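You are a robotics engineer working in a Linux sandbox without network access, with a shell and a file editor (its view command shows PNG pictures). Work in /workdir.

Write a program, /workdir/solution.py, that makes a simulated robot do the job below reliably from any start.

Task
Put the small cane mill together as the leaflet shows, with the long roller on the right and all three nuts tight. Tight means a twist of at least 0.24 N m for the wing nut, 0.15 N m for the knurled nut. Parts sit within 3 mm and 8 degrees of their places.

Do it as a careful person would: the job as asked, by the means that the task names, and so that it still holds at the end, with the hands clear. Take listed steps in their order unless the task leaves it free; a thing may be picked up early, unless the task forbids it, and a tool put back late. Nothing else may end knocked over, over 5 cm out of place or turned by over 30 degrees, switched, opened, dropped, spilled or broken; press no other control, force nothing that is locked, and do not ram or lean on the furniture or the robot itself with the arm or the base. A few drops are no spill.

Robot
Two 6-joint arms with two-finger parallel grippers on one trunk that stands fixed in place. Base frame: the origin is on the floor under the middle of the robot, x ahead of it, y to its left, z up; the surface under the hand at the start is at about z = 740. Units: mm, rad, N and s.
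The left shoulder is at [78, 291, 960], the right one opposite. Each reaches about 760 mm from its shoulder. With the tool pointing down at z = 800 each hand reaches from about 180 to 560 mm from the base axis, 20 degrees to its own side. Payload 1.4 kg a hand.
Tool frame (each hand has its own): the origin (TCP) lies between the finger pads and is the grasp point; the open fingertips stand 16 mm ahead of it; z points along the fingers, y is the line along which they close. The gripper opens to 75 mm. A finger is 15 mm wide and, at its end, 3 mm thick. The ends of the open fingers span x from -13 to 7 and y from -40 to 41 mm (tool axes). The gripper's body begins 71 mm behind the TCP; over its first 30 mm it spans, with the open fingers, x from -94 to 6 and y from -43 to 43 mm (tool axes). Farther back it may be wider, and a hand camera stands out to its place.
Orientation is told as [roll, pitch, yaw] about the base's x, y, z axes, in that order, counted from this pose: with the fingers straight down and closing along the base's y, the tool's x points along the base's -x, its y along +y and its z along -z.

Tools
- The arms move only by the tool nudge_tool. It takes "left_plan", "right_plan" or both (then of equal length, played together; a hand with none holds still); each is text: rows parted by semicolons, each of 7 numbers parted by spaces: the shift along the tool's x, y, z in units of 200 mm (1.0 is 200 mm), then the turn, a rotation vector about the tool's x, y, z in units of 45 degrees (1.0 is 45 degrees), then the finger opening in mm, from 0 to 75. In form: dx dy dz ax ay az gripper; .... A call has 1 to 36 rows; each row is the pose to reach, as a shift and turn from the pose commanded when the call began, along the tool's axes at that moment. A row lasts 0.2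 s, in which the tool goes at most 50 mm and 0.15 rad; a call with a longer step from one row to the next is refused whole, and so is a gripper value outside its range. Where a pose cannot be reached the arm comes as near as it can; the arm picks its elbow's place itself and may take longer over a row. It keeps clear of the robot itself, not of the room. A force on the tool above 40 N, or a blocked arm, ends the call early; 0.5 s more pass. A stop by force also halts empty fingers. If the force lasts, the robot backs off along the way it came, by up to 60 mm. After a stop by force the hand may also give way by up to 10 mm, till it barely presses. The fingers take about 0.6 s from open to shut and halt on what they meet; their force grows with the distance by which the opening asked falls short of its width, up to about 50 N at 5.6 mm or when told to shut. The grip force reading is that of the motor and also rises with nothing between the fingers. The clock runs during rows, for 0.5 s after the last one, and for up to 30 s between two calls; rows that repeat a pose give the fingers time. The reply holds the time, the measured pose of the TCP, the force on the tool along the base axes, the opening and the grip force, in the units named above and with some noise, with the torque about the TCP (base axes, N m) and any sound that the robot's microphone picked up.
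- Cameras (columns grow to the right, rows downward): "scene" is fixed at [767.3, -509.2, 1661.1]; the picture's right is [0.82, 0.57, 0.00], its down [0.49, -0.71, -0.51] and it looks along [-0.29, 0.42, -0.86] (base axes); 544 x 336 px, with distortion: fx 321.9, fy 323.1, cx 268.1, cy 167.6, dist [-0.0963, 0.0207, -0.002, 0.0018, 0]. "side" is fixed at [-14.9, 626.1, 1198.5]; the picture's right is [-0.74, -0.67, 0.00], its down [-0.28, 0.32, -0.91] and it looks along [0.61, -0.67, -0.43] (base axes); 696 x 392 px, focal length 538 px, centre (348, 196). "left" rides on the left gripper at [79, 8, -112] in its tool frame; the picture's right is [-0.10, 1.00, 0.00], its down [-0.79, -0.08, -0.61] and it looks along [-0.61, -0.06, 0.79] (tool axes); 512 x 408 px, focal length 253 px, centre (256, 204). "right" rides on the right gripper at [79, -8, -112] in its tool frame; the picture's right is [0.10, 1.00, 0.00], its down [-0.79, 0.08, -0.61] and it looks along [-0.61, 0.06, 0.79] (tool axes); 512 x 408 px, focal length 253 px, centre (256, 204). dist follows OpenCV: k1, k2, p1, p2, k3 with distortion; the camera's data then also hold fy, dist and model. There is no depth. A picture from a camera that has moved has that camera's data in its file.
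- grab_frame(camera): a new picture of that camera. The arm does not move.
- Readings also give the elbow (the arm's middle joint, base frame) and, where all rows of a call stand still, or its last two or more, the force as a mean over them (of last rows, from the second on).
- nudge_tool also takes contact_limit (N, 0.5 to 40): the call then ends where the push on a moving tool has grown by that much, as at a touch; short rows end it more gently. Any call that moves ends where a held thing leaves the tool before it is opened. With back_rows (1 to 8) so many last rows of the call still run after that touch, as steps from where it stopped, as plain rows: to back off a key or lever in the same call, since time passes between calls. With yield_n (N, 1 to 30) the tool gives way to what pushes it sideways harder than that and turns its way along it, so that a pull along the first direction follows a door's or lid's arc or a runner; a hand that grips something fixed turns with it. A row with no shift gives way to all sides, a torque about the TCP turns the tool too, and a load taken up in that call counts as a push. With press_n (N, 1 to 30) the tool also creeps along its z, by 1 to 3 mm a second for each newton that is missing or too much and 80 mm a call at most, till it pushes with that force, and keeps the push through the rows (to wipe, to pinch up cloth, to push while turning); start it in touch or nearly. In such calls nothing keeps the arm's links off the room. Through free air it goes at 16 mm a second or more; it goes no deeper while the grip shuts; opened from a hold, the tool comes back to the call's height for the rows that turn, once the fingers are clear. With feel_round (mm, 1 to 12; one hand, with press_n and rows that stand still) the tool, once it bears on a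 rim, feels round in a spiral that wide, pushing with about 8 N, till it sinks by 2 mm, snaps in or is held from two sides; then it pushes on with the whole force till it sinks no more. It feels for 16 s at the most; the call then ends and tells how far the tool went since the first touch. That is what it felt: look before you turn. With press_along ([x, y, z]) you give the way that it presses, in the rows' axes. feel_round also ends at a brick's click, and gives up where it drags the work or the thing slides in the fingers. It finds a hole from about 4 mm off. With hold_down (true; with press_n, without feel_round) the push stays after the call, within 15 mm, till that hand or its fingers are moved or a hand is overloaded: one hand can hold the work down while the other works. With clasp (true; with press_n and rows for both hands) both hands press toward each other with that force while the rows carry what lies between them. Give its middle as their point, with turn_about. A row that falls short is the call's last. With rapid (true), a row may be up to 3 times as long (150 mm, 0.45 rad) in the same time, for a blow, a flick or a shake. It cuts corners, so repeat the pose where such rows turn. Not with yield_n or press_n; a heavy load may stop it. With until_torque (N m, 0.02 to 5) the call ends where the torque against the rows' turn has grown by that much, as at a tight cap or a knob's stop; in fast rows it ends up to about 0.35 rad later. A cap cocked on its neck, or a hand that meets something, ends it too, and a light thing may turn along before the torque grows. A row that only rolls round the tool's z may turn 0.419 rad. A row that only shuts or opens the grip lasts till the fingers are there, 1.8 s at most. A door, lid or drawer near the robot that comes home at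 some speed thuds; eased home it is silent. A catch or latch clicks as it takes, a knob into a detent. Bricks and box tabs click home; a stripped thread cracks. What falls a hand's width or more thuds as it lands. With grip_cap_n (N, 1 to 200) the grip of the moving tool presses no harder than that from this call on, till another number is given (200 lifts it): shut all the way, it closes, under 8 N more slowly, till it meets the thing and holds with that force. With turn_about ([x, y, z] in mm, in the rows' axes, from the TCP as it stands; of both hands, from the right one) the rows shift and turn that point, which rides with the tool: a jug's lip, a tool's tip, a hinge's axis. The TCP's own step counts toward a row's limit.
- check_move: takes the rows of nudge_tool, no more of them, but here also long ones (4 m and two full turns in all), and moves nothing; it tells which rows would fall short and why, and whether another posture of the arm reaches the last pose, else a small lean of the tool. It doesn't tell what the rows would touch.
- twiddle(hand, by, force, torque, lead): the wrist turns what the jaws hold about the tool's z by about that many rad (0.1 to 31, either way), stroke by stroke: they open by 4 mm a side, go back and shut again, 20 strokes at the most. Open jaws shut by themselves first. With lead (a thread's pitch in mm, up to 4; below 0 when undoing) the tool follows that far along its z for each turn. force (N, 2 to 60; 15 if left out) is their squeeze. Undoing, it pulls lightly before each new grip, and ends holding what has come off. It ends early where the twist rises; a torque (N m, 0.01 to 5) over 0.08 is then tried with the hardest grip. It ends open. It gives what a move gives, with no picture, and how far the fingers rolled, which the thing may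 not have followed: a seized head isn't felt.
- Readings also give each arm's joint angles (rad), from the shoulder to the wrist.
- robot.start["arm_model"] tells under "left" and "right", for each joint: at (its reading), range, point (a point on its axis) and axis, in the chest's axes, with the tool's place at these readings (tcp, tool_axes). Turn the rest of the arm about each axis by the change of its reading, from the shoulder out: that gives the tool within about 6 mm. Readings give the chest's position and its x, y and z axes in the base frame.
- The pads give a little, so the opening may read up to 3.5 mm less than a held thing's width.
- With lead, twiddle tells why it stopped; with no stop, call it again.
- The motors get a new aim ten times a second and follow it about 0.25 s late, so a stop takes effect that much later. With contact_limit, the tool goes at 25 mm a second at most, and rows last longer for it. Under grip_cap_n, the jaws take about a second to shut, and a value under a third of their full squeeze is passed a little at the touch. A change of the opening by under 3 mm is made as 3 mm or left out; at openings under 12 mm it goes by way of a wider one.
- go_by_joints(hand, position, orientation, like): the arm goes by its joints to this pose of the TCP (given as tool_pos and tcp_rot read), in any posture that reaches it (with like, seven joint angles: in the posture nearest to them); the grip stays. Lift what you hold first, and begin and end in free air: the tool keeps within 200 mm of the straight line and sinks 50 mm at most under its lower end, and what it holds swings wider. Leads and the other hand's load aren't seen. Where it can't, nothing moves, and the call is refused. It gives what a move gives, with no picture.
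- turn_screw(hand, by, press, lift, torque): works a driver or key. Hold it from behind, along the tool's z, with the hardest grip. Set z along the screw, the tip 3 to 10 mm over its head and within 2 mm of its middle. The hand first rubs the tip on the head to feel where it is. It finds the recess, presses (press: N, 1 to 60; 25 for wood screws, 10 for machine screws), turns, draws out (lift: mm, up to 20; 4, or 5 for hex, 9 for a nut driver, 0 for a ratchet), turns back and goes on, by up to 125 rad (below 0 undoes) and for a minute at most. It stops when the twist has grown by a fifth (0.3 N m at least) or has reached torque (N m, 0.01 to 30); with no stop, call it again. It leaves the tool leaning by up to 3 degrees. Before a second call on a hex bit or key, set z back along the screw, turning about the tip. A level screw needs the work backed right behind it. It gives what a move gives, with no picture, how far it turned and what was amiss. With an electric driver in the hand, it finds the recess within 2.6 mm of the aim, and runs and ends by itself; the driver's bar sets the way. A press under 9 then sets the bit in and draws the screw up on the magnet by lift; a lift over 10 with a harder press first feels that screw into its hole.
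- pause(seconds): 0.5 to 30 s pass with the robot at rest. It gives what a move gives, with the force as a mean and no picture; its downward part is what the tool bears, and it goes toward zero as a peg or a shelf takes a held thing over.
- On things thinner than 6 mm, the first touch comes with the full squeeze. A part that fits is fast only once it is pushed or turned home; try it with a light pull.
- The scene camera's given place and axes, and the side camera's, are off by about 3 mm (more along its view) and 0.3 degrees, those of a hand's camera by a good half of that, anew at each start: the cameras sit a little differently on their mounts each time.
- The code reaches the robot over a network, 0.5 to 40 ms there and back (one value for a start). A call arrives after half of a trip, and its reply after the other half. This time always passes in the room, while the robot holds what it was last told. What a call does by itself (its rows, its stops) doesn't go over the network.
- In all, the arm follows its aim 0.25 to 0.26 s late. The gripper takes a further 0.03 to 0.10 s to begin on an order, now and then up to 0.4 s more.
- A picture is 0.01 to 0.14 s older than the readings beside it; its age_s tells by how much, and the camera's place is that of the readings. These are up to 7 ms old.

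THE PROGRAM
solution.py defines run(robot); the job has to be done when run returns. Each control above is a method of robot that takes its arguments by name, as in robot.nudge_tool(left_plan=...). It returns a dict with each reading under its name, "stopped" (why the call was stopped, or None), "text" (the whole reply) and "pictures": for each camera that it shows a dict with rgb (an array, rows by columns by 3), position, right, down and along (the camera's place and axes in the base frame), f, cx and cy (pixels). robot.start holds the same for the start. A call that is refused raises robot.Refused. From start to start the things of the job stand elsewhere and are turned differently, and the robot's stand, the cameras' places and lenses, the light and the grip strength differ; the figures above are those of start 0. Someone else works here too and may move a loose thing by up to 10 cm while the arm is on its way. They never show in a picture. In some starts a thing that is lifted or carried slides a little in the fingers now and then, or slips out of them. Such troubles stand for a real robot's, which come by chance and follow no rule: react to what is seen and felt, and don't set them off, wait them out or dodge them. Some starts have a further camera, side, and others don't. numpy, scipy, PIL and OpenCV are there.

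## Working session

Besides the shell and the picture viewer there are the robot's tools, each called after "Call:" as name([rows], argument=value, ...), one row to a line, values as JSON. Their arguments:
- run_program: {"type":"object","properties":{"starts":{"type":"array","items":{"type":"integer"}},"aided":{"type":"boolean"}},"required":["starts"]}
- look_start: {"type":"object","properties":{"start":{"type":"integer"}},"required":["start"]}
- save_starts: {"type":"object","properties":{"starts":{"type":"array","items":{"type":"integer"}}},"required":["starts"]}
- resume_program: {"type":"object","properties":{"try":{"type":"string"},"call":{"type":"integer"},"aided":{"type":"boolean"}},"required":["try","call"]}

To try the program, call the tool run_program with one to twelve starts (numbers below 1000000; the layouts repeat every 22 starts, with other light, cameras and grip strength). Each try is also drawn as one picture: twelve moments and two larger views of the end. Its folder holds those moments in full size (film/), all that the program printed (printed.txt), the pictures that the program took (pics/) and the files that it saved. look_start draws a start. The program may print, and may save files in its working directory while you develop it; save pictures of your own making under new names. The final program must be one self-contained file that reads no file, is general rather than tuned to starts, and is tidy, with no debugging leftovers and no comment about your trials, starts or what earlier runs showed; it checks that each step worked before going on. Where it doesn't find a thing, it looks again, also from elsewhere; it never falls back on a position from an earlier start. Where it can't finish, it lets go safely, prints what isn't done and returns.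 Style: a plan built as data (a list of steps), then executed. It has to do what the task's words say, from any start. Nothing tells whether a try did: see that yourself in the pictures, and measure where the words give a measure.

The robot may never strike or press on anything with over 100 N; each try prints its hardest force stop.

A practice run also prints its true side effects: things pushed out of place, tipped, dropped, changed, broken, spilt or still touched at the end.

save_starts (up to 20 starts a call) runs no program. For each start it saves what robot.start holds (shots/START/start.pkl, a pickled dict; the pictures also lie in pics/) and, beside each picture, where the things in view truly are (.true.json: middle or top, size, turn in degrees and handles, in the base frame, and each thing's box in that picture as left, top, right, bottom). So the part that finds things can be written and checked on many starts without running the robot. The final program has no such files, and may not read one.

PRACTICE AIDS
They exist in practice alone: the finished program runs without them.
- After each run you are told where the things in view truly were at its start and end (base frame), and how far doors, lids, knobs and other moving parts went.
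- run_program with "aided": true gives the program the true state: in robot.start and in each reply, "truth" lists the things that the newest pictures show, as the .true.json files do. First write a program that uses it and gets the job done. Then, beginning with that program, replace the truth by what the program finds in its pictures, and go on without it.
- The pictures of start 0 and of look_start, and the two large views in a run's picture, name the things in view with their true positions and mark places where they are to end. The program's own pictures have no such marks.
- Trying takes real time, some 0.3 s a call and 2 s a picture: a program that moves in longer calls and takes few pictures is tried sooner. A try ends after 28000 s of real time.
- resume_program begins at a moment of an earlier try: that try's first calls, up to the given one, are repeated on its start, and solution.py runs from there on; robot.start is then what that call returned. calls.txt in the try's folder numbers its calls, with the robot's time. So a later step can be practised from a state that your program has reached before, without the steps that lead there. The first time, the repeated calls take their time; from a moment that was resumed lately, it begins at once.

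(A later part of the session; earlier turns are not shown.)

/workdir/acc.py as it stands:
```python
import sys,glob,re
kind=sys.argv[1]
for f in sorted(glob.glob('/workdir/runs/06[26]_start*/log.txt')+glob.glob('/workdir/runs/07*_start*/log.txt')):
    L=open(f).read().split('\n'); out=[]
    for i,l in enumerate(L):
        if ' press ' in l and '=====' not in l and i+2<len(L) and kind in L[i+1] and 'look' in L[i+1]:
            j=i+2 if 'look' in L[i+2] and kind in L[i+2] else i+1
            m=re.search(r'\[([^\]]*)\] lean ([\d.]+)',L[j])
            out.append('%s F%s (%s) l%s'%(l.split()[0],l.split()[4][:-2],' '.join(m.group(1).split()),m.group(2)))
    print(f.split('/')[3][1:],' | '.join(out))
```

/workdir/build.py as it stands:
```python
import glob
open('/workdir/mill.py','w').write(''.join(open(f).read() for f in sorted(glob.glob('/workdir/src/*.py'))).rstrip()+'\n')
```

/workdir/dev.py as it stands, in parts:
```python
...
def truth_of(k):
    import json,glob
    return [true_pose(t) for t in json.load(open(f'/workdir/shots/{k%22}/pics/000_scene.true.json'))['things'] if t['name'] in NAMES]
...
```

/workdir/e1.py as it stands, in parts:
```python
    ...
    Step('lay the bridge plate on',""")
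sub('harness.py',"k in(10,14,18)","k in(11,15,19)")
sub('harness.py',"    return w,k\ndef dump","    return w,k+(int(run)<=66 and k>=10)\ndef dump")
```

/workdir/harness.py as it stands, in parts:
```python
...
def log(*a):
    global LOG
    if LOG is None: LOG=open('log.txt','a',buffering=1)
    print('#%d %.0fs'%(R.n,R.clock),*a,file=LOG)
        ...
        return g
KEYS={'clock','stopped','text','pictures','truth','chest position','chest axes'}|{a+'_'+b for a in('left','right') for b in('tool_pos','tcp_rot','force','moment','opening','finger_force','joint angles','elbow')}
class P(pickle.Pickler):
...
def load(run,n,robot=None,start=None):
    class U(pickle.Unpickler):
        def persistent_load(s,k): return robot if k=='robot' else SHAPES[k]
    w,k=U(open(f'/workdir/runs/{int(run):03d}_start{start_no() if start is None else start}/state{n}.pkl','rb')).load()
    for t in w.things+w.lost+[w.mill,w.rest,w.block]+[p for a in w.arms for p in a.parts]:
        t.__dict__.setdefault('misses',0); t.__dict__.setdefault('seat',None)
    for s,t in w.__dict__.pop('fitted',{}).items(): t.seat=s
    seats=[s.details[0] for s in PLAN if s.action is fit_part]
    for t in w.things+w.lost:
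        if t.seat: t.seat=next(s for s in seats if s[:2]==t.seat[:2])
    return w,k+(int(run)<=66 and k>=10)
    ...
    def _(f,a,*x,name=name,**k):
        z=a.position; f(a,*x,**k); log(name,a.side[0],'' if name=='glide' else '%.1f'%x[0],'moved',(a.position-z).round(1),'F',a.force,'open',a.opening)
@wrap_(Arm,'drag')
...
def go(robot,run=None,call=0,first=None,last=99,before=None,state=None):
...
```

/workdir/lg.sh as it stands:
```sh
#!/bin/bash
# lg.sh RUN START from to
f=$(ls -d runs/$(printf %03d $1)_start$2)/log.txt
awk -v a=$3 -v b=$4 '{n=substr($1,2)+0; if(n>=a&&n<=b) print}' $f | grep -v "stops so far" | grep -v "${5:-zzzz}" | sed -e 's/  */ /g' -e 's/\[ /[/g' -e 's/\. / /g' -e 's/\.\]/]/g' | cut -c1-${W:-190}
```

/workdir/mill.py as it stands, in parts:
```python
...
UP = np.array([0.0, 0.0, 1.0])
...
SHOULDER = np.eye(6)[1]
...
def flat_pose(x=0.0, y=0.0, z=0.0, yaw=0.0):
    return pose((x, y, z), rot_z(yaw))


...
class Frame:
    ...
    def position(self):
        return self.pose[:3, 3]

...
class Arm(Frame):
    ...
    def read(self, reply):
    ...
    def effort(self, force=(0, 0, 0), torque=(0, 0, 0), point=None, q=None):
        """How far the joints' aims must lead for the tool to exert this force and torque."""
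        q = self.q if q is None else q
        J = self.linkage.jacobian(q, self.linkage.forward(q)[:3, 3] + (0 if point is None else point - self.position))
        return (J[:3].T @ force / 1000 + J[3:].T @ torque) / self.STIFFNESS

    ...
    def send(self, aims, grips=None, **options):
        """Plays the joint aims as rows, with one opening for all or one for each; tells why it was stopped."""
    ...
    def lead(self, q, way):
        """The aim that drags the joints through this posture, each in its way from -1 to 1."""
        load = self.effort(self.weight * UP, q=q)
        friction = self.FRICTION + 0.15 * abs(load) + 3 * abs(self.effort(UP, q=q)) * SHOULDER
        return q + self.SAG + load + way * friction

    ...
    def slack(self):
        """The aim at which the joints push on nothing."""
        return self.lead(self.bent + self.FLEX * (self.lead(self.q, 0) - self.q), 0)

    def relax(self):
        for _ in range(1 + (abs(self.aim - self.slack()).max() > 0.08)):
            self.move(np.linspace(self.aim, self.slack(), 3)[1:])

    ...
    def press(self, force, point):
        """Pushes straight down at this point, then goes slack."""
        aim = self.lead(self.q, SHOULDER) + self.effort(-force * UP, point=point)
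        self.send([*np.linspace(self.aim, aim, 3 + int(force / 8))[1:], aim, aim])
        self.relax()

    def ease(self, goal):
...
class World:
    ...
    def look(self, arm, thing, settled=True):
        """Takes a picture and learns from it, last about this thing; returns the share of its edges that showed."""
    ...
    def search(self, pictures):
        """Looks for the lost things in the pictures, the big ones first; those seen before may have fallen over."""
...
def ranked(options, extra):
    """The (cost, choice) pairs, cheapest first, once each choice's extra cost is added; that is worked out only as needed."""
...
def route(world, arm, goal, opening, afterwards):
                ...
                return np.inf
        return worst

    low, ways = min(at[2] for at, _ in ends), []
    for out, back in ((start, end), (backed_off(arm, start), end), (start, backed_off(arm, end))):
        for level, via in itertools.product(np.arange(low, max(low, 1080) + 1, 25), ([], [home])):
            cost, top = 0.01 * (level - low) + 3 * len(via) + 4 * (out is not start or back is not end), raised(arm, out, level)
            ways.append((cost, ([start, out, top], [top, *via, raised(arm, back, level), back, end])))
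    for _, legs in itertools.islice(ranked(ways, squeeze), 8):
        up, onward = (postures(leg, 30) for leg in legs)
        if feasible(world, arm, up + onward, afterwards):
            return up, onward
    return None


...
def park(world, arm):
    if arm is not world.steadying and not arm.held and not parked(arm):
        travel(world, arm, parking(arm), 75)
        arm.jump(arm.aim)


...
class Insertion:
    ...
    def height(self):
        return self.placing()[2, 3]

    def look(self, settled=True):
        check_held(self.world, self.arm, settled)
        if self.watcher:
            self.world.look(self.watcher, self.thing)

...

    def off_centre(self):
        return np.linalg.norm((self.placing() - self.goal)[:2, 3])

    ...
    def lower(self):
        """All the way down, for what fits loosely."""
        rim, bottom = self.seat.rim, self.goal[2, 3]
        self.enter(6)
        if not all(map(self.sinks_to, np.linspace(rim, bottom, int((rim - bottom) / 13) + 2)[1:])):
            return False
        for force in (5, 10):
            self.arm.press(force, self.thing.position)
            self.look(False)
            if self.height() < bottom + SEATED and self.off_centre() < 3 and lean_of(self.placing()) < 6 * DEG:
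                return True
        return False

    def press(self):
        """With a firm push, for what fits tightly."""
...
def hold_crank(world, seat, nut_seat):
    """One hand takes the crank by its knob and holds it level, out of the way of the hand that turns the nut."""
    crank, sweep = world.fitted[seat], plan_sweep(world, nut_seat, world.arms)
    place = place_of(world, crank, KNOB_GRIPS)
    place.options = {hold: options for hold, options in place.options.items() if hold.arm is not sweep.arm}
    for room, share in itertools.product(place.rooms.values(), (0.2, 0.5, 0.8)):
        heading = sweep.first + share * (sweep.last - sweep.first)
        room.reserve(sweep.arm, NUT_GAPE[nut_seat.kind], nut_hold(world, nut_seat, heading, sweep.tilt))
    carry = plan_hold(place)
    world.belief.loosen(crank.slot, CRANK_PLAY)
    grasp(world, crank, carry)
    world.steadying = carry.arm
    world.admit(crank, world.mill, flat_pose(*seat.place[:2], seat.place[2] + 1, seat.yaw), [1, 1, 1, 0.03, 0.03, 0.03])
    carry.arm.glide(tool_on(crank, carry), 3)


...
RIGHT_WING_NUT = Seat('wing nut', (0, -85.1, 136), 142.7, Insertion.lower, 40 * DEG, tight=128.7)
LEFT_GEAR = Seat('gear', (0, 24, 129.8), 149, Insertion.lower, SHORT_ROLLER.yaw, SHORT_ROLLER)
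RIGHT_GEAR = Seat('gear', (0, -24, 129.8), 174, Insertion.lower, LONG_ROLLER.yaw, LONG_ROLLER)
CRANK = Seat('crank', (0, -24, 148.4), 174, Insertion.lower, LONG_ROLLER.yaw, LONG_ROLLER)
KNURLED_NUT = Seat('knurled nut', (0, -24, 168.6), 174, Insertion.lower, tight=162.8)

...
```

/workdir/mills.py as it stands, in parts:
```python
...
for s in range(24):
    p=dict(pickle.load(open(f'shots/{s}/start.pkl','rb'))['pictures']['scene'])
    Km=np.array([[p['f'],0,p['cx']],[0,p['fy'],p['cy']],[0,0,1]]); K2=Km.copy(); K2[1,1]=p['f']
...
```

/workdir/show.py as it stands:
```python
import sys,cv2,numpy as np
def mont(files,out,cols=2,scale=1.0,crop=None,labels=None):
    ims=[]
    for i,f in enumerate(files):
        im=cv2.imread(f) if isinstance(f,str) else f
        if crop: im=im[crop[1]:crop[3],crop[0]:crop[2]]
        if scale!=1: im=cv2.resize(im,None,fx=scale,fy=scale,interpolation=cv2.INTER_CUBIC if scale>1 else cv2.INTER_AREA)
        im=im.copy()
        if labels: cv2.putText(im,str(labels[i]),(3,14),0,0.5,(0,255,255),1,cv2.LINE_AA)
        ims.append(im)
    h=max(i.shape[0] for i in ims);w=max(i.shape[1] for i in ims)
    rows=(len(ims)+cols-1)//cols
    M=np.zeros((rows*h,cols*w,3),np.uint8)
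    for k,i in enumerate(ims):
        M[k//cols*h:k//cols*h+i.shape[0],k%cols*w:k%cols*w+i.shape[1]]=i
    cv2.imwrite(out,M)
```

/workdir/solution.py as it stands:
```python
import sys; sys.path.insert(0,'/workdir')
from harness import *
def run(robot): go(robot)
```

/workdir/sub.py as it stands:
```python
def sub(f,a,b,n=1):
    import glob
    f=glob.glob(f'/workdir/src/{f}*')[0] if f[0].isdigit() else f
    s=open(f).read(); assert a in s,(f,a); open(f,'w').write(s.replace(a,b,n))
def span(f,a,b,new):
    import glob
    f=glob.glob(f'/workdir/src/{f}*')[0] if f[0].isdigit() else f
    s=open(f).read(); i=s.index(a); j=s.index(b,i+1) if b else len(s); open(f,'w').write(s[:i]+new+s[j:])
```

```bash
cd /workdir && for k in strainer plate "wing nut" gear "knurled"; do echo "== $k"; python3 acc.py "$k" | sed -e 's/_start//' | cut -c1-170; done; ./lg.sh 70 50 150 215 "glide" | cut -c1-150
```

```text
== strainer
6240 #52 F5 (-59.4 -0.6 39.2) l0.5
6241 #52 F5 (-59.8 -0.4 39.5) l0.3
6242 #52 F5 (-59.8 -0.2 39.7) l0.7
6243 #59 F5 (-59.7 0.4 39.7) l0.6
6644 #63 F5 (-60.2 0.6 39.4) l0.5
6645 #77 F5 (-59.1 -0.3 39.5) l0.3
6646 #68 F5 (-60. 0.4 39.5) l0.3
6647 #56 F5 (-59.8 0.4 39.5) l0.3
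6648 #60 F5 (-60.4 0.7 39.6) l0.1
6649 #64 F5 (-61.1 1.4 40.3) l0.7
7050 #60 F5 (-59.6 -0.2 39.6) l0.1
7053 #74 F5 (-60.1 0. 39.4) l0.2
== plate
6240 #301 F5 (0.1 -0. 118.7) l0.1
6241 #471 F5 (-0.4 0.5 118.4) l0.3
6242 #251 F5 (1. -0.6 118.3) l0.0
6243 #296 F5 (0.5 0.5 117.7) l0.8
6644 #320 F5 (-0.1 -0.8 118.) l1.0
6645 #341 F5 (0.2 -0.2 118.8) l0.3
6646 #297 F5 (0.1 -0.2 118.3) l0.2
6647 #379 F5 (0.4 0. 118.5) l0.5
6648 #299 F5 (0.4 0.5 118.3) l0.2
6649 
7050 #404 F5 (-0.2 -0.7 119.4) l0.8
7053 #343 F5 (0.1 -0.3 118.3) l0.4
== wing nut
6240 #354 F5 (0.4 85.1 136.9) l0.5 | #1374 F5 (0.1 -85.7 136.2) l0.2
6241 #515 F5 (-0.6 84.3 136.9) l0.2 | #710 F5 (-0.3 -85.8 136.3) l0.1
6242 #292 F5 (0.6 85.2 136.4) l0.3 | #459 F5 (-0.2 -85.7 136.5) l0.4
6243 #337 F5 (0.4 85.4 136.8) l0.4 | #501 F5 (-0.2 -85.8 136.2) l0.4
6644 #373 F5 (0.6 85.4 136.2) l0.4 | #533 F5 (-0.3 -85.7 136.4) l0.6
6645 #383 F5 (-0.3 85. 135.7) l1.3 | #555 F5 (-0.9 -86.2 136.3) l0.1
6646 #338 F5 (0.2 85.7 136.) l0.4 | #515 F5 (-0.2 -85.6 136.3) l0.6
6647 #420 F5 (0.4 85.4 136.1) l0.5 | #613 F5 (-0. -85.7 136.3) l0.2
6648 #353 F5 (0.4 85. 136.2) l0.1 | #514 F5 (0.2 -85.9 136.5) l0.4
6649 
7050 #448 F5 (0.2 85.1 135.9) l0.1 | #623 F5 (-0.1 -85.4 136.2) l0.7
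7053 #385 F5 (-0. 85.4 136.) l0.3 | #588 F5 (0.1 -85.9 136.5) l0.3
== gear
6240 #1560 F5 (1. 24.9 130.6) l0.6 | #1608 F5 (0.3 -23.8 130.6) l0.2
6241 #881 F5 (4.2 27. 129.8) l0.2 | #886 F10 (4.3 27.1 129.7) l0.2 | #905 F5 (1.8 25.1 129.7) l0.2 | #975 F5 (-0.1 -24.3 131.1) l0.2
6242 #624 F5 (0.6 24.2 130.7) l0.3 | #690 F5 (-0.1 -24. 130.3) l0.2
6243 #664 F5 (0.2 24.7 130.6) l0.3 | #707 F5 (0.1 -24. 130.4) l0.2
6644 #699 F5 (0.7 24.4 130.6) l0.6 | #741 F5 (0.3 -24. 130.7) l0.4
6645 #725 F5 (0.9 24.3 130.6) l0.8 | #772 F5 (-0. -24.2 130.6) l0.2
6646 #679 F5 (0. 24.6 130.5) l0.3 | #746 F5 (0.2 -24.2 130.2) l0.5
6647 #798 F5 (0.6 25.1 130.9) l1.0 | #843 F5 (0.3 -23.8 130.5) l0.2
6648 #680 F5 (-0.3 23.7 130.7) l1.2 | #728 F5 (-0.5 -24.3 130.6) l0.4
6649 
7050 #823 F5 (-0.1 23.9 131.) l0.8 | #880 F5 (0.6 -24.2 130.5) l0.1
7053 #767 F5 (0.3 24.6 130.9) l0.4 | #813 F5 (0.2 -24.1 130.9) l0.1
== knurled
6240 #1729 F5 (0.8 -23.6 169.1) l0.1
6241 #1085 F5 (-0.3 -23.6 169.5) l0.4
6242 #800 F5 (1.4 -23.8 169.3) l0.5
6243 #820 F5 (1.8 -22.8 169.5) l0.7
6644 #847 F5 (0.2 -24.1 169.2) l0.4
6645 #876 F5 (1.3 -23.7 169.) l0.7
6646 #850 F5 (0.5 -23.7 168.8) l0.4
6647 #951 F5 (0.6 -23.4 169.1) l0.5
6648 #842 F5 (0.9 -23.4 169.2) l0.5
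6649 
7050 #991 F5 (0.2 -24.1 168.7) l0.3
7053 #935 F5 (0.6 -23.9 168.9) l0.3
#150 218s key left hand would fall short row 15, 16, 17, 18, 19, 20, 21, 22, 23, 24, 25 (row 15: the arm would meet the other arm; short by 37.0 mm an
#150 218s key right hand would fall short row 24, 25 (row 24: the arm would meet the other arm; short by 12.0 mm and 0.017 rad; another posture of the
#151 218s key left hand would fall short row 13, 14, 15, 16, 17, 18, 19, 20, 21, 22, 23, 24 (row 13: the arm would meet the other arm; short by 27.0 m
#151 218s key right hand would fall short row 23, 24 (row 23: the arm would meet the other arm; short by 11.0 mm and 0.017 rad; another posture of the
#152 218s key left hand would fall short row 13, 14, 15, 16, 17, 18, 19, 20, 21, 22, 23 (row 13: the arm would meet the other arm; short by 20.0 mm an
#152 218s key right hand would fall short row 22, 23 (row 22: the arm would meet the other arm; short by 12.0 mm and 0.017 rad; another posture of the
#153 218s key left hand would fall short row 13, 14, 15, 16, 17, 18, 19, 20, 21, 22, 23, 24, 25 (row 13: the arm would meet the other arm; short by 14
#153 218s key right hand would fall short row 24, 25 (row 24: the arm would meet the other arm; short by 12.0 mm and 0.017 rad; another posture of the
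#154 218s key left hand would fall short row 12, 13, 14, 15, 16, 17, 18, 19, 20, 21, 22, 23 (row 12: the arm would meet the other arm; short by 41.0 m
#154 218s key right hand would fall short row 22, 23 (row 22: the arm would meet the other arm; short by 12.0 mm and 0.017 rad; another posture of the
#155 218s key left hand would fall short row 15, 16, 17, 18, 19, 20, 21, 22, 23, 24, 25 (row 15: the arm would meet the other arm; short by 21.0 mm an
#155 218s key right hand would fall short row 24, 25 (row 24: the arm would meet the other arm; short by 12.0 mm and 0.017 rad; another posture of the
#156 218s key left hand would fall short row 15, 16, 17, 18, 19, 20, 21, 22, 23, 24, 25, 26, 27 (row 15: the arm would meet the other arm; short by 15
#156 218s key right hand would fall short row 26, 27 (row 26: the arm would meet the other arm; short by 12.0 mm and 0.017 rad; another posture of the
#157 218s key left hand would fall short row 15, 16, 17, 18, 19, 20, 21, 22, 23, 24, 25 (row 15: the arm would meet the other arm; short by 30.0 mm an
#157 218s key right hand would fall short row 24, 25 (row 24: the arm would meet the other arm; short by 12.0 mm and 0.017 rad; another posture of the
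#158 218s key left hand would fall short row 12, 13, 14, 15, 16, 17, 18, 19, 20, 21, 22 (row 12: the arm would meet the other arm; short by 52.0 mm an
#158 218s key right hand would fall short row 21, 22 (row 21: the arm would meet the other arm; short by 12.0 mm and 0.017 rad; another posture of the
#159 218s key left hand would fall short row 10, 11, 12, 13, 14, 15, 16, 17, 18, 19, 20, 21 (row 10: the arm would meet the other arm; short by 27.0 m
#159 218s key right hand would fall short row 20, 21 (row 20: the arm would meet the other arm; short by 11.0 mm and 0.017 rad; another posture of the
#160 218s key left hand would fall short row 11, 12, 13, 14, 15, 16, 17, 18, 19 (row 11: the arm would meet the other arm; short by 33.0 mm and 0.052 
#160 218s key right hand would fall short row 18, 19 (row 18: the arm would meet the other arm; short by 12.0 mm and 0.017 rad; another posture of the
#161 218s key left hand would fall short row 12, 13, 14, 15, 16, 17, 18, 19, 20 (row 12: the arm would meet the other arm; short by 27.0 mm and 0.052 
#161 218s key right hand would fall short row 19, 20 (row 19: the arm would meet the other arm; short by 11.0 mm and 0.017 rad; another posture of the
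#162 218s key left hand would fall short row 14, 15, 16, 17, 18, 19, 20, 21 (row 14: the arm would meet the other arm; short by 22.0 mm and 0.035 rad;
#162 218s key right hand would fall short row 20, 21 (row 20: the arm would meet the other arm; short by 13.0 mm and 0.017 rad; another posture of the
#163 218s key left hand would fall short row 11, 12, 13, 14, 15, 16, 17, 18, 19 (row 11: the arm would meet the other arm; short by 33.0 mm and 0.052 
#163 218s key right hand would fall short row 18, 19 (row 18: the arm would meet the other arm; short by 12.0 mm and 0.017 rad; another posture of the
#164 218s key left hand would fall short row 13, 14, 15, 16, 17, 18, 19, 20, 21 (row 13: the arm would meet the other arm; short by 25.0 mm and 0.052 
#164 218s key right hand would fall short row 20, 21 (row 20: the arm would meet the other arm; short by 13.0 mm and 0.017 rad; another posture of the
#165 218s key left hand would fall short row 14, 15, 16, 17, 18, 19, 20, 21, 22 (row 14: the arm would meet the other arm; short by 4.0 mm and 0.0 rad
#165 218s key right hand would fall short row 21, 22 (row 21: the arm would meet the other arm; short by 12.0 mm and 0.017 rad; another posture of the
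#166 218s key left hand would fall short row 10, 11, 12, 13, 14, 15, 16, 17, 18 (row 10: the arm would meet the other arm; short by 10.0 mm and 0.017 
#166 218s key right hand would fall short row 17, 18 (row 17: the arm would meet the other arm; short by 11.0 mm and 0.017 rad; another posture of the
#167 218s key left hand would fall short row 10, 11, 12, 13, 14, 15, 16, 17, 18, 19 (row 10: the arm would meet the other arm; short by 11.0 mm and 0.
#167 218s key right hand would fall short row 18, 19 (row 18: the arm would meet the other arm; short by 13.0 mm and 0.017 rad; another posture of the
#168 218s key left hand would fall short row 11, 12, 13, 14, 15, 16, 17, 18, 19, 20 (row 11: the arm would meet the other arm; short by 44.0 mm and 0.
#168 218s key right hand would fall short row 18, 20 (row 18: the arm would meet the other arm; short by 13.0 mm and 0.017 rad; another posture of the
#169 218s key left hand would fall short row 13, 14, 15, 16, 17, 18, 19, 20, 21, 22 (row 13: the arm would meet the other arm; short by 18.0 mm and 0.
#169 218s key right hand would fall short row 21, 22 (row 21: the arm would meet the other arm; short by 12.0 mm and 0.017 rad; another posture of the
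#170 218s key left hand would fall short row 11, 12, 13, 14, 15, 16, 17, 18, 19, 20 (row 11: the arm would meet the other arm; short by 17.0 mm and 0.
#170 218s key right hand would fall short row 18, 19 (row 18: the arm would meet the other arm; short by 10.0 mm and 0.017 rad; another posture of the
#171 218s key left hand would fall short row 12, 13, 14, 15, 16, 17, 18, 19 (row 12: the arm would meet the other arm; short by 32.0 mm and 0.07 rad; 
#171 218s key right hand would fall short row 17, 18 (row 17: the arm would meet the other arm; short by 7.0 mm and 0.0 rad; another posture of the ar
#174 235s look r bush OK 0.69/152 mill 0.68 [1.5 -25.5 62.2] lean 0.2 yaw -15 
#175 235s look l bush OK 0.53/68 mill 0.62 [1.2 -25 62.5] lean 0.1 yaw -15 
#176 238s ease r miss [-0.4 -1.9 -0.4] [-0.1 0.2 -0.1] trail [-4 -2 6 -4 -1 -1] w 0.4 q3 1.17
#176 238s miss 1.95
#177 241s ease r miss [-0.5 -0.2 1.4] [0.1 -0 -0.2] trail [-3 -0 5 -5 -1 -3] w 0.4 q3 1.17
#177 241s miss 0.98
#178 244s ease r miss [-1.5 -0.1 -0.6] [0.1 0.3 0 ] trail [-3 -0 4 -6 -0 -3] w 0.4 q3 1.17
#178 244s miss 1.46
#179 247s ease r miss [1 1.6 0.4] [0.2 0.1 0.2] trail [-4 -1 7 -8 1 -2] w 0.4 q3 1.16
#179 247s miss 1.84
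#180 250s ease r miss [-0.3 -1 0.9] [0 0.2 0.2] trail [-3 -1 7 -8 1 -0] w 0.4 q3 1.17
#180 250s miss 1.30
#181 253s ease r miss [-0.2 0.4 -0.2] [-0.1 -0.1 -0.1] trail [-3 -1 7 -8 1 -1] w 0.4 q3 1.17
#181 253s miss 0.34
#182 253s look r bush OK 0.74/151 mill 0.69 [1.6 -23.1 55.1] lean 0.1 yaw -15 
#183 253s look l bush OK 0.48/55 mill 0.63 [1.5 -23.1 55.1] lean 0.1 yaw -15 
#183 253s miss 0.53
#184 255s dip r 9.8 moved [-1.2 -0.4 -4.9] F [-3.4 -0.6 2.5] open 24.4
#185 255s look r bush OK 0.74/129 mill 0.65 [-0.2 -23.7 49.7] lean 0.8 yaw -15 
#186 255s look l bush OK 0.46/43 mill 0.63 [-0.2 -23.8 49.7] lean 0.8 yaw -15 
#187 256s key right hand out of reach, approached as far as the arm can row 2 (row 2: the arm would meet the other arm; short by 18.0 mm and 0.052 rad
#190 259s press r 30.0 moved [-0.6 -0.4 -3.4] F [-4.1 -2.1 -1.5] open 24.4
#191 259s look r bush uns OK 0.79/122 mill 0.65 [-0.6 -24.1 46.5] lean 1.3 yaw -15 
#192 259s look l bush OK 0.50/35 mill 0.63 [-0.5 -24.2 46.5] lean 1.2 yaw -15 
#193 260s key right hand out of reach, approached as far as the arm can row 2 (row 2: the arm would meet the other arm; short by 12.0 mm and 0.035 rad
#196 263s press r 36.0 moved [-0.1 0.9 0.1] F [-4.6 -2.9 -2.1] open 24.4
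#197 263s look r bush uns OK 0.79/123 mill 0.66 [-0.6 -23.9 46.6] lean 1.4 yaw -15 
#198 263s look l bush OK 0.44/36 mill 0.62 [-0.4 -24.3 46.4] lean 1.4 yaw -15 
#200 267s lift r 24.6 moved [-0.2 -0.2 19 ] F [0.8 0.6 -2.1] open 42.4
#201 267s look r bush OK 0.74/152 mill 0.67 [0 -24.8 45.7] lean 1.3 yaw -15 
#202 267s look l bush OK 0.71/63 mill 0.66 [-0.3 -24.4 46.1] lean 1.4 yaw -15 
#202 267s ===== 5 see that the right bush is home
#203 267s key left hand would fall short row 1, 2, 3, 4, 5, 6, 7, 8, 9 (row 1: the arm would meet the other arm; short by 8.0 mm and 0.0 rad; another 
#204 267s key left hand would fall short row 2, 3, 4, 5, 6, 7, 8, 9, 10, 11, 12 (row 2: the arm would meet the other arm; short by 51.0 mm and 0.0 rad
#205 267s key left hand would fall short row 2, 3, 4, 5, 6, 7, 8, 9, 10, 11 (row 2: the arm would meet the other arm; short by 51.0 mm and 0.0 rad; an
#206 267s key left hand would fall short row 2, 3, 4, 5, 6, 7, 8, 9, 10, 11, 12, 13, 14 (row 2: the arm would meet the other arm; short by 19.0 mm and
#207 267s key left hand would fall short row 2, 3, 4, 5, 6, 7, 8, 9, 10 (row 2: the arm would meet the other arm; short by 38.0 mm and 0.0 rad; anothe
#209 275s travel l [300 380 1020] miss [2 3 1] cpu 0.8 sim 8
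#212 279s travel r [528 -169 838] miss [-2 -0 -3] cpu 0.9 sim 3
#213 279s look r bush OK 0.81/151 mill 0.69 [-0.3 -24.4 46.1] lean 1.4 yaw -15 
#215 284s ease r miss [0.2 1.1 0.6] [-0.1 -0.3 0.2] trail [-5 1 5 -5 -1 -0] w 0.0 q3 1.39
```

```bash
cd /workdir && python3 - <<'EOF'
from dev import *
for s in range(22):
    try:
        t=truth_of(s); r=[T[:2,3].round() for k,T in t if k in('mill',)]
        st=pickle.load(open(f'shots/{s}/start.pkl','rb'))
        print(s,r,np.round(st['chest position']),end=' | ')
    except Exception as e: print(s,'?',repr(e)[:60])
EOF
echo; for f in runs/0[4-7]*_start*/log.txt; do a=$(grep -c "would meet" $f); b=$(grep -c "approached as far" $f); c=$(grep -c "no free way" $f); [ $a -gt 0 ] && echo -n "$(echo $f | cut -d/ -f2 | sed s/_start/:/) $a/$b/$c;  "; done; echo; grep -h "approached as far" runs/0[5-7]*_start*/log.txt | cut -c1-170 | sed 's/out of reach, approached as far as the arm can//' | tail -20
```

```text
0 [] [ -0.   0. 960.] | 1 [] [ -0.   0. 960.] | 2 [] [  0.  -0. 960.] | 3 [] [  0.  -0. 960.] | 4 [] [ -0.  -0. 960.] | 5 [] [  0.   0. 960.] | 6 [] [ -0.  -0. 960.] | 7 [] [ -0.  -0. 960.] | 8 [] [ -0.  -0. 960.] | 9 [] [ -0.   0. 960.] | 10 [] [  0.  -0. 960.] | 11 [] [ -0.   0. 960.] | 12 [] [  0.   0. 960.] | 13 [] [ -0.   0. 960.] | 14 [] [ -0.   0. 960.] | 15 [] [  0.  -0. 960.] | 16 [] [  0.  -0. 960.] | 17 [] [ -0.   0. 960.] | 18 [] [  0.   0. 960.] | 19 [] [  0.  -0. 960.] | 20 [] [  0.   0. 960.] | 21 [] [ -0.   0. 960.] | 
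051:10 12/0/0;  051:13 12/0/0;  063:41 16/0/0;  070:50 79/2/0;  
#187 256s key right hand  row 2 (row 2: the arm would meet the other arm; short by 18.0 mm and 0.052 rad)
#193 260s key right hand  row 2 (row 2: the arm would meet the other arm; short by 12.0 mm and 0.035 rad)
```

```bash
cd /workdir && python3 - <<'EOF'
from harness import *
import glob
seen={}
for f in sorted(glob.glob('runs/0[4-7]*_start*/states.txt')):
    run,s=re.search(r'(\d+)_start(\d+)',f).groups(); s=int(s)
    n=open(f).read().split()[0]
    try: w,k=load(run,n,None,s)
    except Exception as e: continue
    seen.setdefault(s%22,set()).add((s,tuple(np.round(w.mill.position[:2]/10).astype(int)*10)))
for l in range(22): print(l,sorted({(int(p[0]),int(p[1])) for s,p in seen.get(l,[])}),sorted({s for s,p in seen.get(l,[])}))
EOF
grep "would meet" runs/070_start50/log.txt | cut -d' ' -f1 | uniq | tr '\n' ' '; ./lg.sh 70 50 135 149 "glide\|ease" | cut -c1-150
```

```text
0 [(530, -50)] [0, 44]
1 [(540, -60), (540, -50)] [1, 45]
2 [(520, -50), (530, -50)] [2, 46]
3 [(530, -50)] [47]
4 [(530, -50)] [4, 48]
5 [(520, -50), (520, -40)] [49]
6 [(530, -150)] [6, 50]
7 [] []
8 [(540, -50)] [8]
9 [(530, -50)] [9, 53]
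10 [(530, -50)] [10]
11 [(530, -50)] [11]
12 [(530, -50)] [12]
13 [(540, -60)] [13]
14 [(530, -50)] [14]
15 [(540, -50)] [15]
16 [(530, -50)] [16]
17 [(540, -50)] [17]
18 [(540, -60), (540, -50)] [40]
19 [(540, -50)] [19, 41]
20 [(530, -50)] [42]
21 [(530, -50)] [43]
#136 #137 #138 #139 #140 #141 #142 #143 #144 #145 #146 #147 #148 #149 #150 #151 #152 #153 #154 #155 #156 #157 #158 #159 #160 #161 #162 #163 #164 #165 #166 #167 #168 #169 #170 #171 #187 #193 #203 #204 #205 #206 #207 #136 218s key left hand would fall short row 13, 14, 15, 16, 17, 18, 19, 20, 21, 22 (row 13: the arm would meet the other arm; short by 35.0 mm and 0.
#136 218s key right hand would fall short row 21, 22 (row 21: the arm would meet the other arm; short by 12.0 mm and 0.017 rad; another posture of the
#137 218s key left hand would fall short row 10, 11, 12, 13, 14, 15, 16, 17, 18, 19, 20 (row 10: the arm would meet the other arm; short by 6.0 mm and
#137 218s key right hand would fall short row 18, 19 (row 18: the arm would meet the other arm; short by 13.0 mm and 0.017 rad; another posture of the
#138 218s key left hand would fall short row 14, 15, 16, 17, 18, 19, 20, 21, 22, 23 (row 14: the arm would meet the other arm; short by 38.0 mm and 0.
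#138 218s key right hand would fall short row 22, 23 (row 22: the arm would meet the other arm; short by 11.0 mm and 0.017 rad; another posture of the
#139 218s key left hand would fall short row 10, 11, 12, 13, 14, 15, 16, 17, 18, 19, 20 (row 10: the arm would meet the other arm; short by 38.0 mm an
#139 218s key right hand would fall short row 18, 19 (row 18: the arm would meet the other arm; short by 8.0 mm and 0.0 rad; another posture of the ar
#140 218s key left hand would fall short row 10, 11, 12, 13, 14, 15, 16, 17, 18, 19, 20, 21 (row 10: the arm would meet the other arm; short by 32.0 m
#140 218s key right hand would fall short row 19, 20 (row 19: the arm would meet the other arm; short by 11.0 mm and 0.017 rad; another posture of the
#141 218s key left hand would fall short row 11, 12, 13, 14, 15, 16, 17, 18, 19, 20 (row 11: the arm would meet the other arm; short by 36.0 mm and 0.
#141 218s key right hand would fall short row 19, 20 (row 19: the arm would meet the other arm; short by 11.0 mm and 0.017 rad; another posture of the
#142 218s key left hand would fall short row 11, 12, 13, 14, 15, 16, 17, 18, 19, 20, 21 (row 11: the arm would meet the other arm; short by 49.0 mm an
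#142 218s key right hand would fall short row 20, 21 (row 20: the arm would meet the other arm; short by 10.0 mm and 0.017 rad; another posture of the
#143 218s key left hand would fall short row 15, 16, 17, 18, 19, 20, 21, 22, 23, 24 (row 15: the arm would meet the other arm; short by 48.0 mm and 0.
#143 218s key right hand would fall short row 23, 24 (row 23: the arm would meet the other arm; short by 12.0 mm and 0.017 rad; another posture of the
#144 218s key left hand would fall short row 13, 14, 15, 16, 17, 18, 19, 20, 21, 22, 23 (row 13: the arm would meet the other arm; short by 27.0 mm an
#144 218s key right hand would fall short row 22, 23 (row 22: the arm would meet the other arm; short by 11.0 mm and 0.017 rad; another posture of the
#145 218s key left hand would fall short row 14, 15, 16, 17, 18, 19, 20, 21, 22, 23, 24 (row 14: the arm would meet the other arm; short by 27.0 mm an
#145 218s key right hand would fall short row 23, 24 (row 23: the arm would meet the other arm; short by 12.0 mm and 0.017 rad; another posture of the
#146 218s key left hand would fall short row 11, 12, 13, 14, 15, 16, 17, 18, 19, 20, 21, 22 (row 11: the arm would meet the other arm; short by 35.0 m
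#146 218s key right hand would fall short row 20, 21 (row 20: the arm would meet the other arm; short by 9.0 mm and 0.0 rad; another posture of the ar
#147 218s key left hand would fall short row 10, 11, 12, 13, 14, 15, 16, 17, 18, 19, 20, 21 (row 10: the arm would meet the other arm; short by 4.0 mm
#147 218s key right hand would fall short row 20, 21 (row 20: the arm would meet the other arm; short by 8.0 mm and 0.0 rad; another posture of the ar
#148 218s key left hand would fall short row 11, 12, 13, 14, 15, 16, 17, 18, 19, 20, 21 (row 11: the arm would meet the other arm; short by 35.0 mm an
#148 218s key right hand would fall short row 19, 20 (row 19: the arm would meet the other arm; short by 13.0 mm and 0.017 rad; another posture of the
#149 218s key left hand would fall short row 11, 12, 13, 14, 15, 16, 17, 18, 19, 20, 21, 22 (row 11: the arm would meet the other arm; short by 20.0 m
#149 218s key right hand would fall short row 21, 22 (row 21: the arm would meet the other arm; short by 11.0 mm and 0.017 rad; another posture of the
```

```bash
cd /workdir && cat > e3.py <<'EOF'
from sub import *
sub('50','''        """Pushes straight down at this point, then goes slack."""
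        aim = self.lead(self.q, SHOULDER) + self.effort(-force * UP, point=point)
        self.send([*np.linspace(self.aim, aim, 3 + int(force / 8))[1:], aim, aim])
        self.relax()
''','''        """Pushes straight down at this point, then goes slack; tells why it was stopped."""
        aim = self.lead(self.q, SHOULDER) + self.effort(-force * UP, point=point)
        stop = self.send([*np.linspace(self.aim, aim, 3 + int(force / 8))[1:], aim, aim])
        self.relax()
        return stop
''')
sub('85','''    def off_centre(self):''','''    def push(self, force):
        """Pushes down and looks; the watching arm has to leave if it is in the way of that."""
        if self.arm.press(force, self.thing.position) == 'out of reach' and self.watcher:
            park(self.world, self.watcher)
            self.watcher = None
            self.arm.press(force, self.thing.position)
        self.look(False)

    def off_centre(self):''')
sub('85','''            self.arm.press(force, self.thing.position)
            self.look(False)
            if self.height() < bottom''','''            self.push(force)
            if self.height() < bottom''')
sub('85','''            self.arm.press(force, self.thing.position)
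            self.look(False)
            if self.height() < self.goal''','''            self.push(force)
            if self.height() < self.goal''')
sub('70',"itertools.islice(ranked(ways, squeeze), 8)","itertools.islice(ranked(ways, squeeze), 8 if afterwards else 24)")
sub('95',"(0, 24, 129.8)","(0, 24, 130.4)")
sub('95',"(0, -24, 129.8)","(0, -24, 130.4)")
sub('95',"(0, -24, 148.4)","(0, -24, 149.4)")
sub('95',"(0, -24, 168.6)","(0, -24, 169)")
sub('90',"flat_pose(*seat.place[:2], seat.place[2] + 1, seat.yaw)","flat_pose(*seat.place, seat.yaw)")
sub('harness.py',"z=a.position; f(a,*x,**k); log(name,a.side[0],'' if name=='glide' else '%.1f'%x[0],'moved',(a.position-z).round(1),'F',a.force,'open',a.opening)","z=a.position; r=f(a,*x,**k); log(name,a.side[0],'' if name=='glide' else '%.1f'%x[0],'moved',(a.position-z).round(1),'F',a.force,'open',a.opening); return r")
sub('harness.py',"if s[:2]==t.seat[:2])","if s.kind==t.seat.kind and s.place[:2]==t.seat.place[:2])")
EOF
python3 e3.py && python3 build.py && diff old/mill069.py mill.py | grep -c '^[<>]'; head -5 runs/070_start50/states.txt; cat > probe10.py <<'EOF'
import sys; sys.path.insert(0,'/workdir')
from harness import *
def run(robot):
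    n=int([l for l in open('/workdir/runs/070_start50/states.txt') if 'left bush is home' in l][0].split()[0])
    go(robot,70,n,last=10)
EOF
cp probe10.py solution.py
```

```text
31
23 find the mill and its parts
66 put the strainer into the spout
113 press in the left bush
113 see that the left bush is home
202 press in the right bush
```

Call:
resume_program(try="070_start50", call=113)

```text
start 50: the program ran to its end; ended at 444 s after 195 calls; force stops 0; side effects: none; picture: runs/071_start50/film.png
truly, at the start (base frame, mm): brass bush middle [442.0, -98.0, 750.0], turned -115.0 degrees; short roller middle [635.0, 142.0, 799.0], turned -94.0 degrees; mill gear middle [623.0, -323.0, 749.0], turned -75.0 degrees; brass bush middle [456.0, -15.0, 750.0], turned -76.0 degrees; long roller middle [630.0, 70.0, 811.0], turned -94.0 degrees; mill gear middle [660.0, -454.0, 749.0], turned -91.0 degrees; bridge plate middle [480.0, 123.0, 757.0], turned -95.0 degrees; mill crank middle [542.0, -381.0, 770.0], turned -80.0 degrees; drain strainer middle [561.0, 141.0, 755.0], turned -100.0 degrees; wing nut middle [393.0, -267.0, 750.0], turned -41.0 degrees; wing nut middle [481.0, -361.0, 750.0], turned 21.0 degrees; knurled nut middle [412.0, -384.0, 747.0], turned -58.0 degrees; bridge rest middle [480.0, 123.0, 746.0], turned -95.0 degrees
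truly, at the end (base frame, mm): brass bush middle [534.0, -174.0, 791.0], turned -132.0 degrees; short roller middle [534.0, -126.0, 838.0], turned -119.0 degrees; mill gear middle [623.0, -323.0, 749.0], turned -75.0 degrees; brass bush middle [535.0, -126.0, 791.0], turned -52.0 degrees; long roller middle [534.0, -174.0, 850.0], turned -135.0 degrees; mill gear middle [660.0, -454.0, 749.0], turned -91.0 degrees; bridge plate middle [480.0, 123.0, 757.0], turned -95.0 degrees; mill crank middle [542.0, -381.0, 770.0], turned -80.0 degrees; drain strainer middle [475.0, -150.0, 795.0], turned -129.0 degrees; wing nut middle [393.0, -267.0, 750.0], turned -41.0 degrees; wing nut middle [481.0, -361.0, 750.0], turned 21.0 degrees; knurled nut middle [412.0, -384.0, 747.0], turned -58.0 degrees; cane mill leaflet middle [790.0, -187.0, 873.0], turned -89.0 degrees; drilled block middle [632.0, 106.0, 751.0], turned -95.0 degrees; bridge rest middle [480.0, 123.0, 746.0], turned -95.0 degrees

real 301 s, waited 269, cpu 33
```

```bash
cd /workdir; grep -c "would meet" runs/071_start50/log.txt; ./lg.sh 71 50 113 330 "glide\|ease\|would fall short\|miss [0-9]" | grep -n "press\|=====\|travel\|approached\|TROUBLE\|TAKE" | cut -c1-150 | head -50
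```

```text
82
1:#113 0s ===== 4 press in the right bush
2:#115 185s travel l [300 380 1020] miss [1 1 -0] cpu 0.6 sim 185
3:#118 194s travel r [434 -92 821] miss [-5 -3 0] cpu 1.2 sim 8
5:#119 194s TAKE bush right cost 1.1 at [439 -97 740] head -45 tilt 30 goal [532 -172 781] lean 1>0 tilt 30 width 25.2
6:#121 197s travel r [434 -92 791] miss [-3 -3 -3] cpu 1.1 sim 3
14:#133 214s travel r [529 -167 848] miss [-2 -1 -0] cpu 1.2 sim 5
27:#193 255s key right hand out of reach, approached as far as the arm can row 1 (row 1: the arm would meet the other arm; short by 23.0 mm and 0.052 
28:#196 257s press r 30.0 moved [0 0.1 -0.6] F [-4 -3.1 -1.1] open 24.8
29:#203 265s travel l [300 380 1020] miss [2 1 0] cpu 0.9 sim 8
30:#207 270s press r 30.0 moved [-0.3 -0.5 -6.1] F [-8.5 -5.1 -2.1] open 24.8
34:#211 274s ===== 5 see that the right bush is home
35:#211 274s ===== 6 stand the short roller on the left
36:#213 281s travel r [300 -380 1020] miss [1 0 1] cpu 0.8 sim 6
37:#216 287s travel l [620 146 907] miss [-5 2 -2] cpu 0.4 sim 6
39:#217 287s TAKE short roller left cost 1.9 at [632 145 748] head -6 tilt 50 goal [531 -124 787] lean 1>0 tilt 50 width 8.2
40:#219 290s travel l [620 146 877] miss [-5 3 -4] cpu 0.8 sim 2
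49:#234 315s travel l [521 -119 925] miss [-3 -0 -3] cpu 0.8 sim 7
63:#255 349s ===== 7 see that the short roller is upright
64:#255 349s ===== 8 stand the long roller on the right
65:#257 355s travel r [300 -380 1020] miss [3 2 -0] cpu 0.6 sim 6
66:#260 360s travel l [614 74 930] miss [-1 -2 -2] cpu 0.6 sim 5
68:#261 360s TAKE long roller left cost 3.5 at [627 73 748] head -3 tilt 60 goal [531 -173 787] lean 1>0 tilt 60 width 8.2
69:#263 363s travel l [613 73 900] miss [-3 1 -11] cpu 0.7 sim 2
78:#277 388s travel l [523 -174 929] miss [-0 2 -5] cpu 1.6 sim 9
96:#308 443s ===== 9 see that the long roller is upright
97:#308 443s ===== 10 see that the short roller is still upright
```

```bash
cd /workdir && cp mill.py solution.py && cp mill.py old/mill072.py && rm -rf old/src072 && cp -r src old/src072 && python3 -c "import solution; print(len(solution.PLAN))" && grep -n "open(\|import sys\|workdir" solution.py
```

```text
24
```

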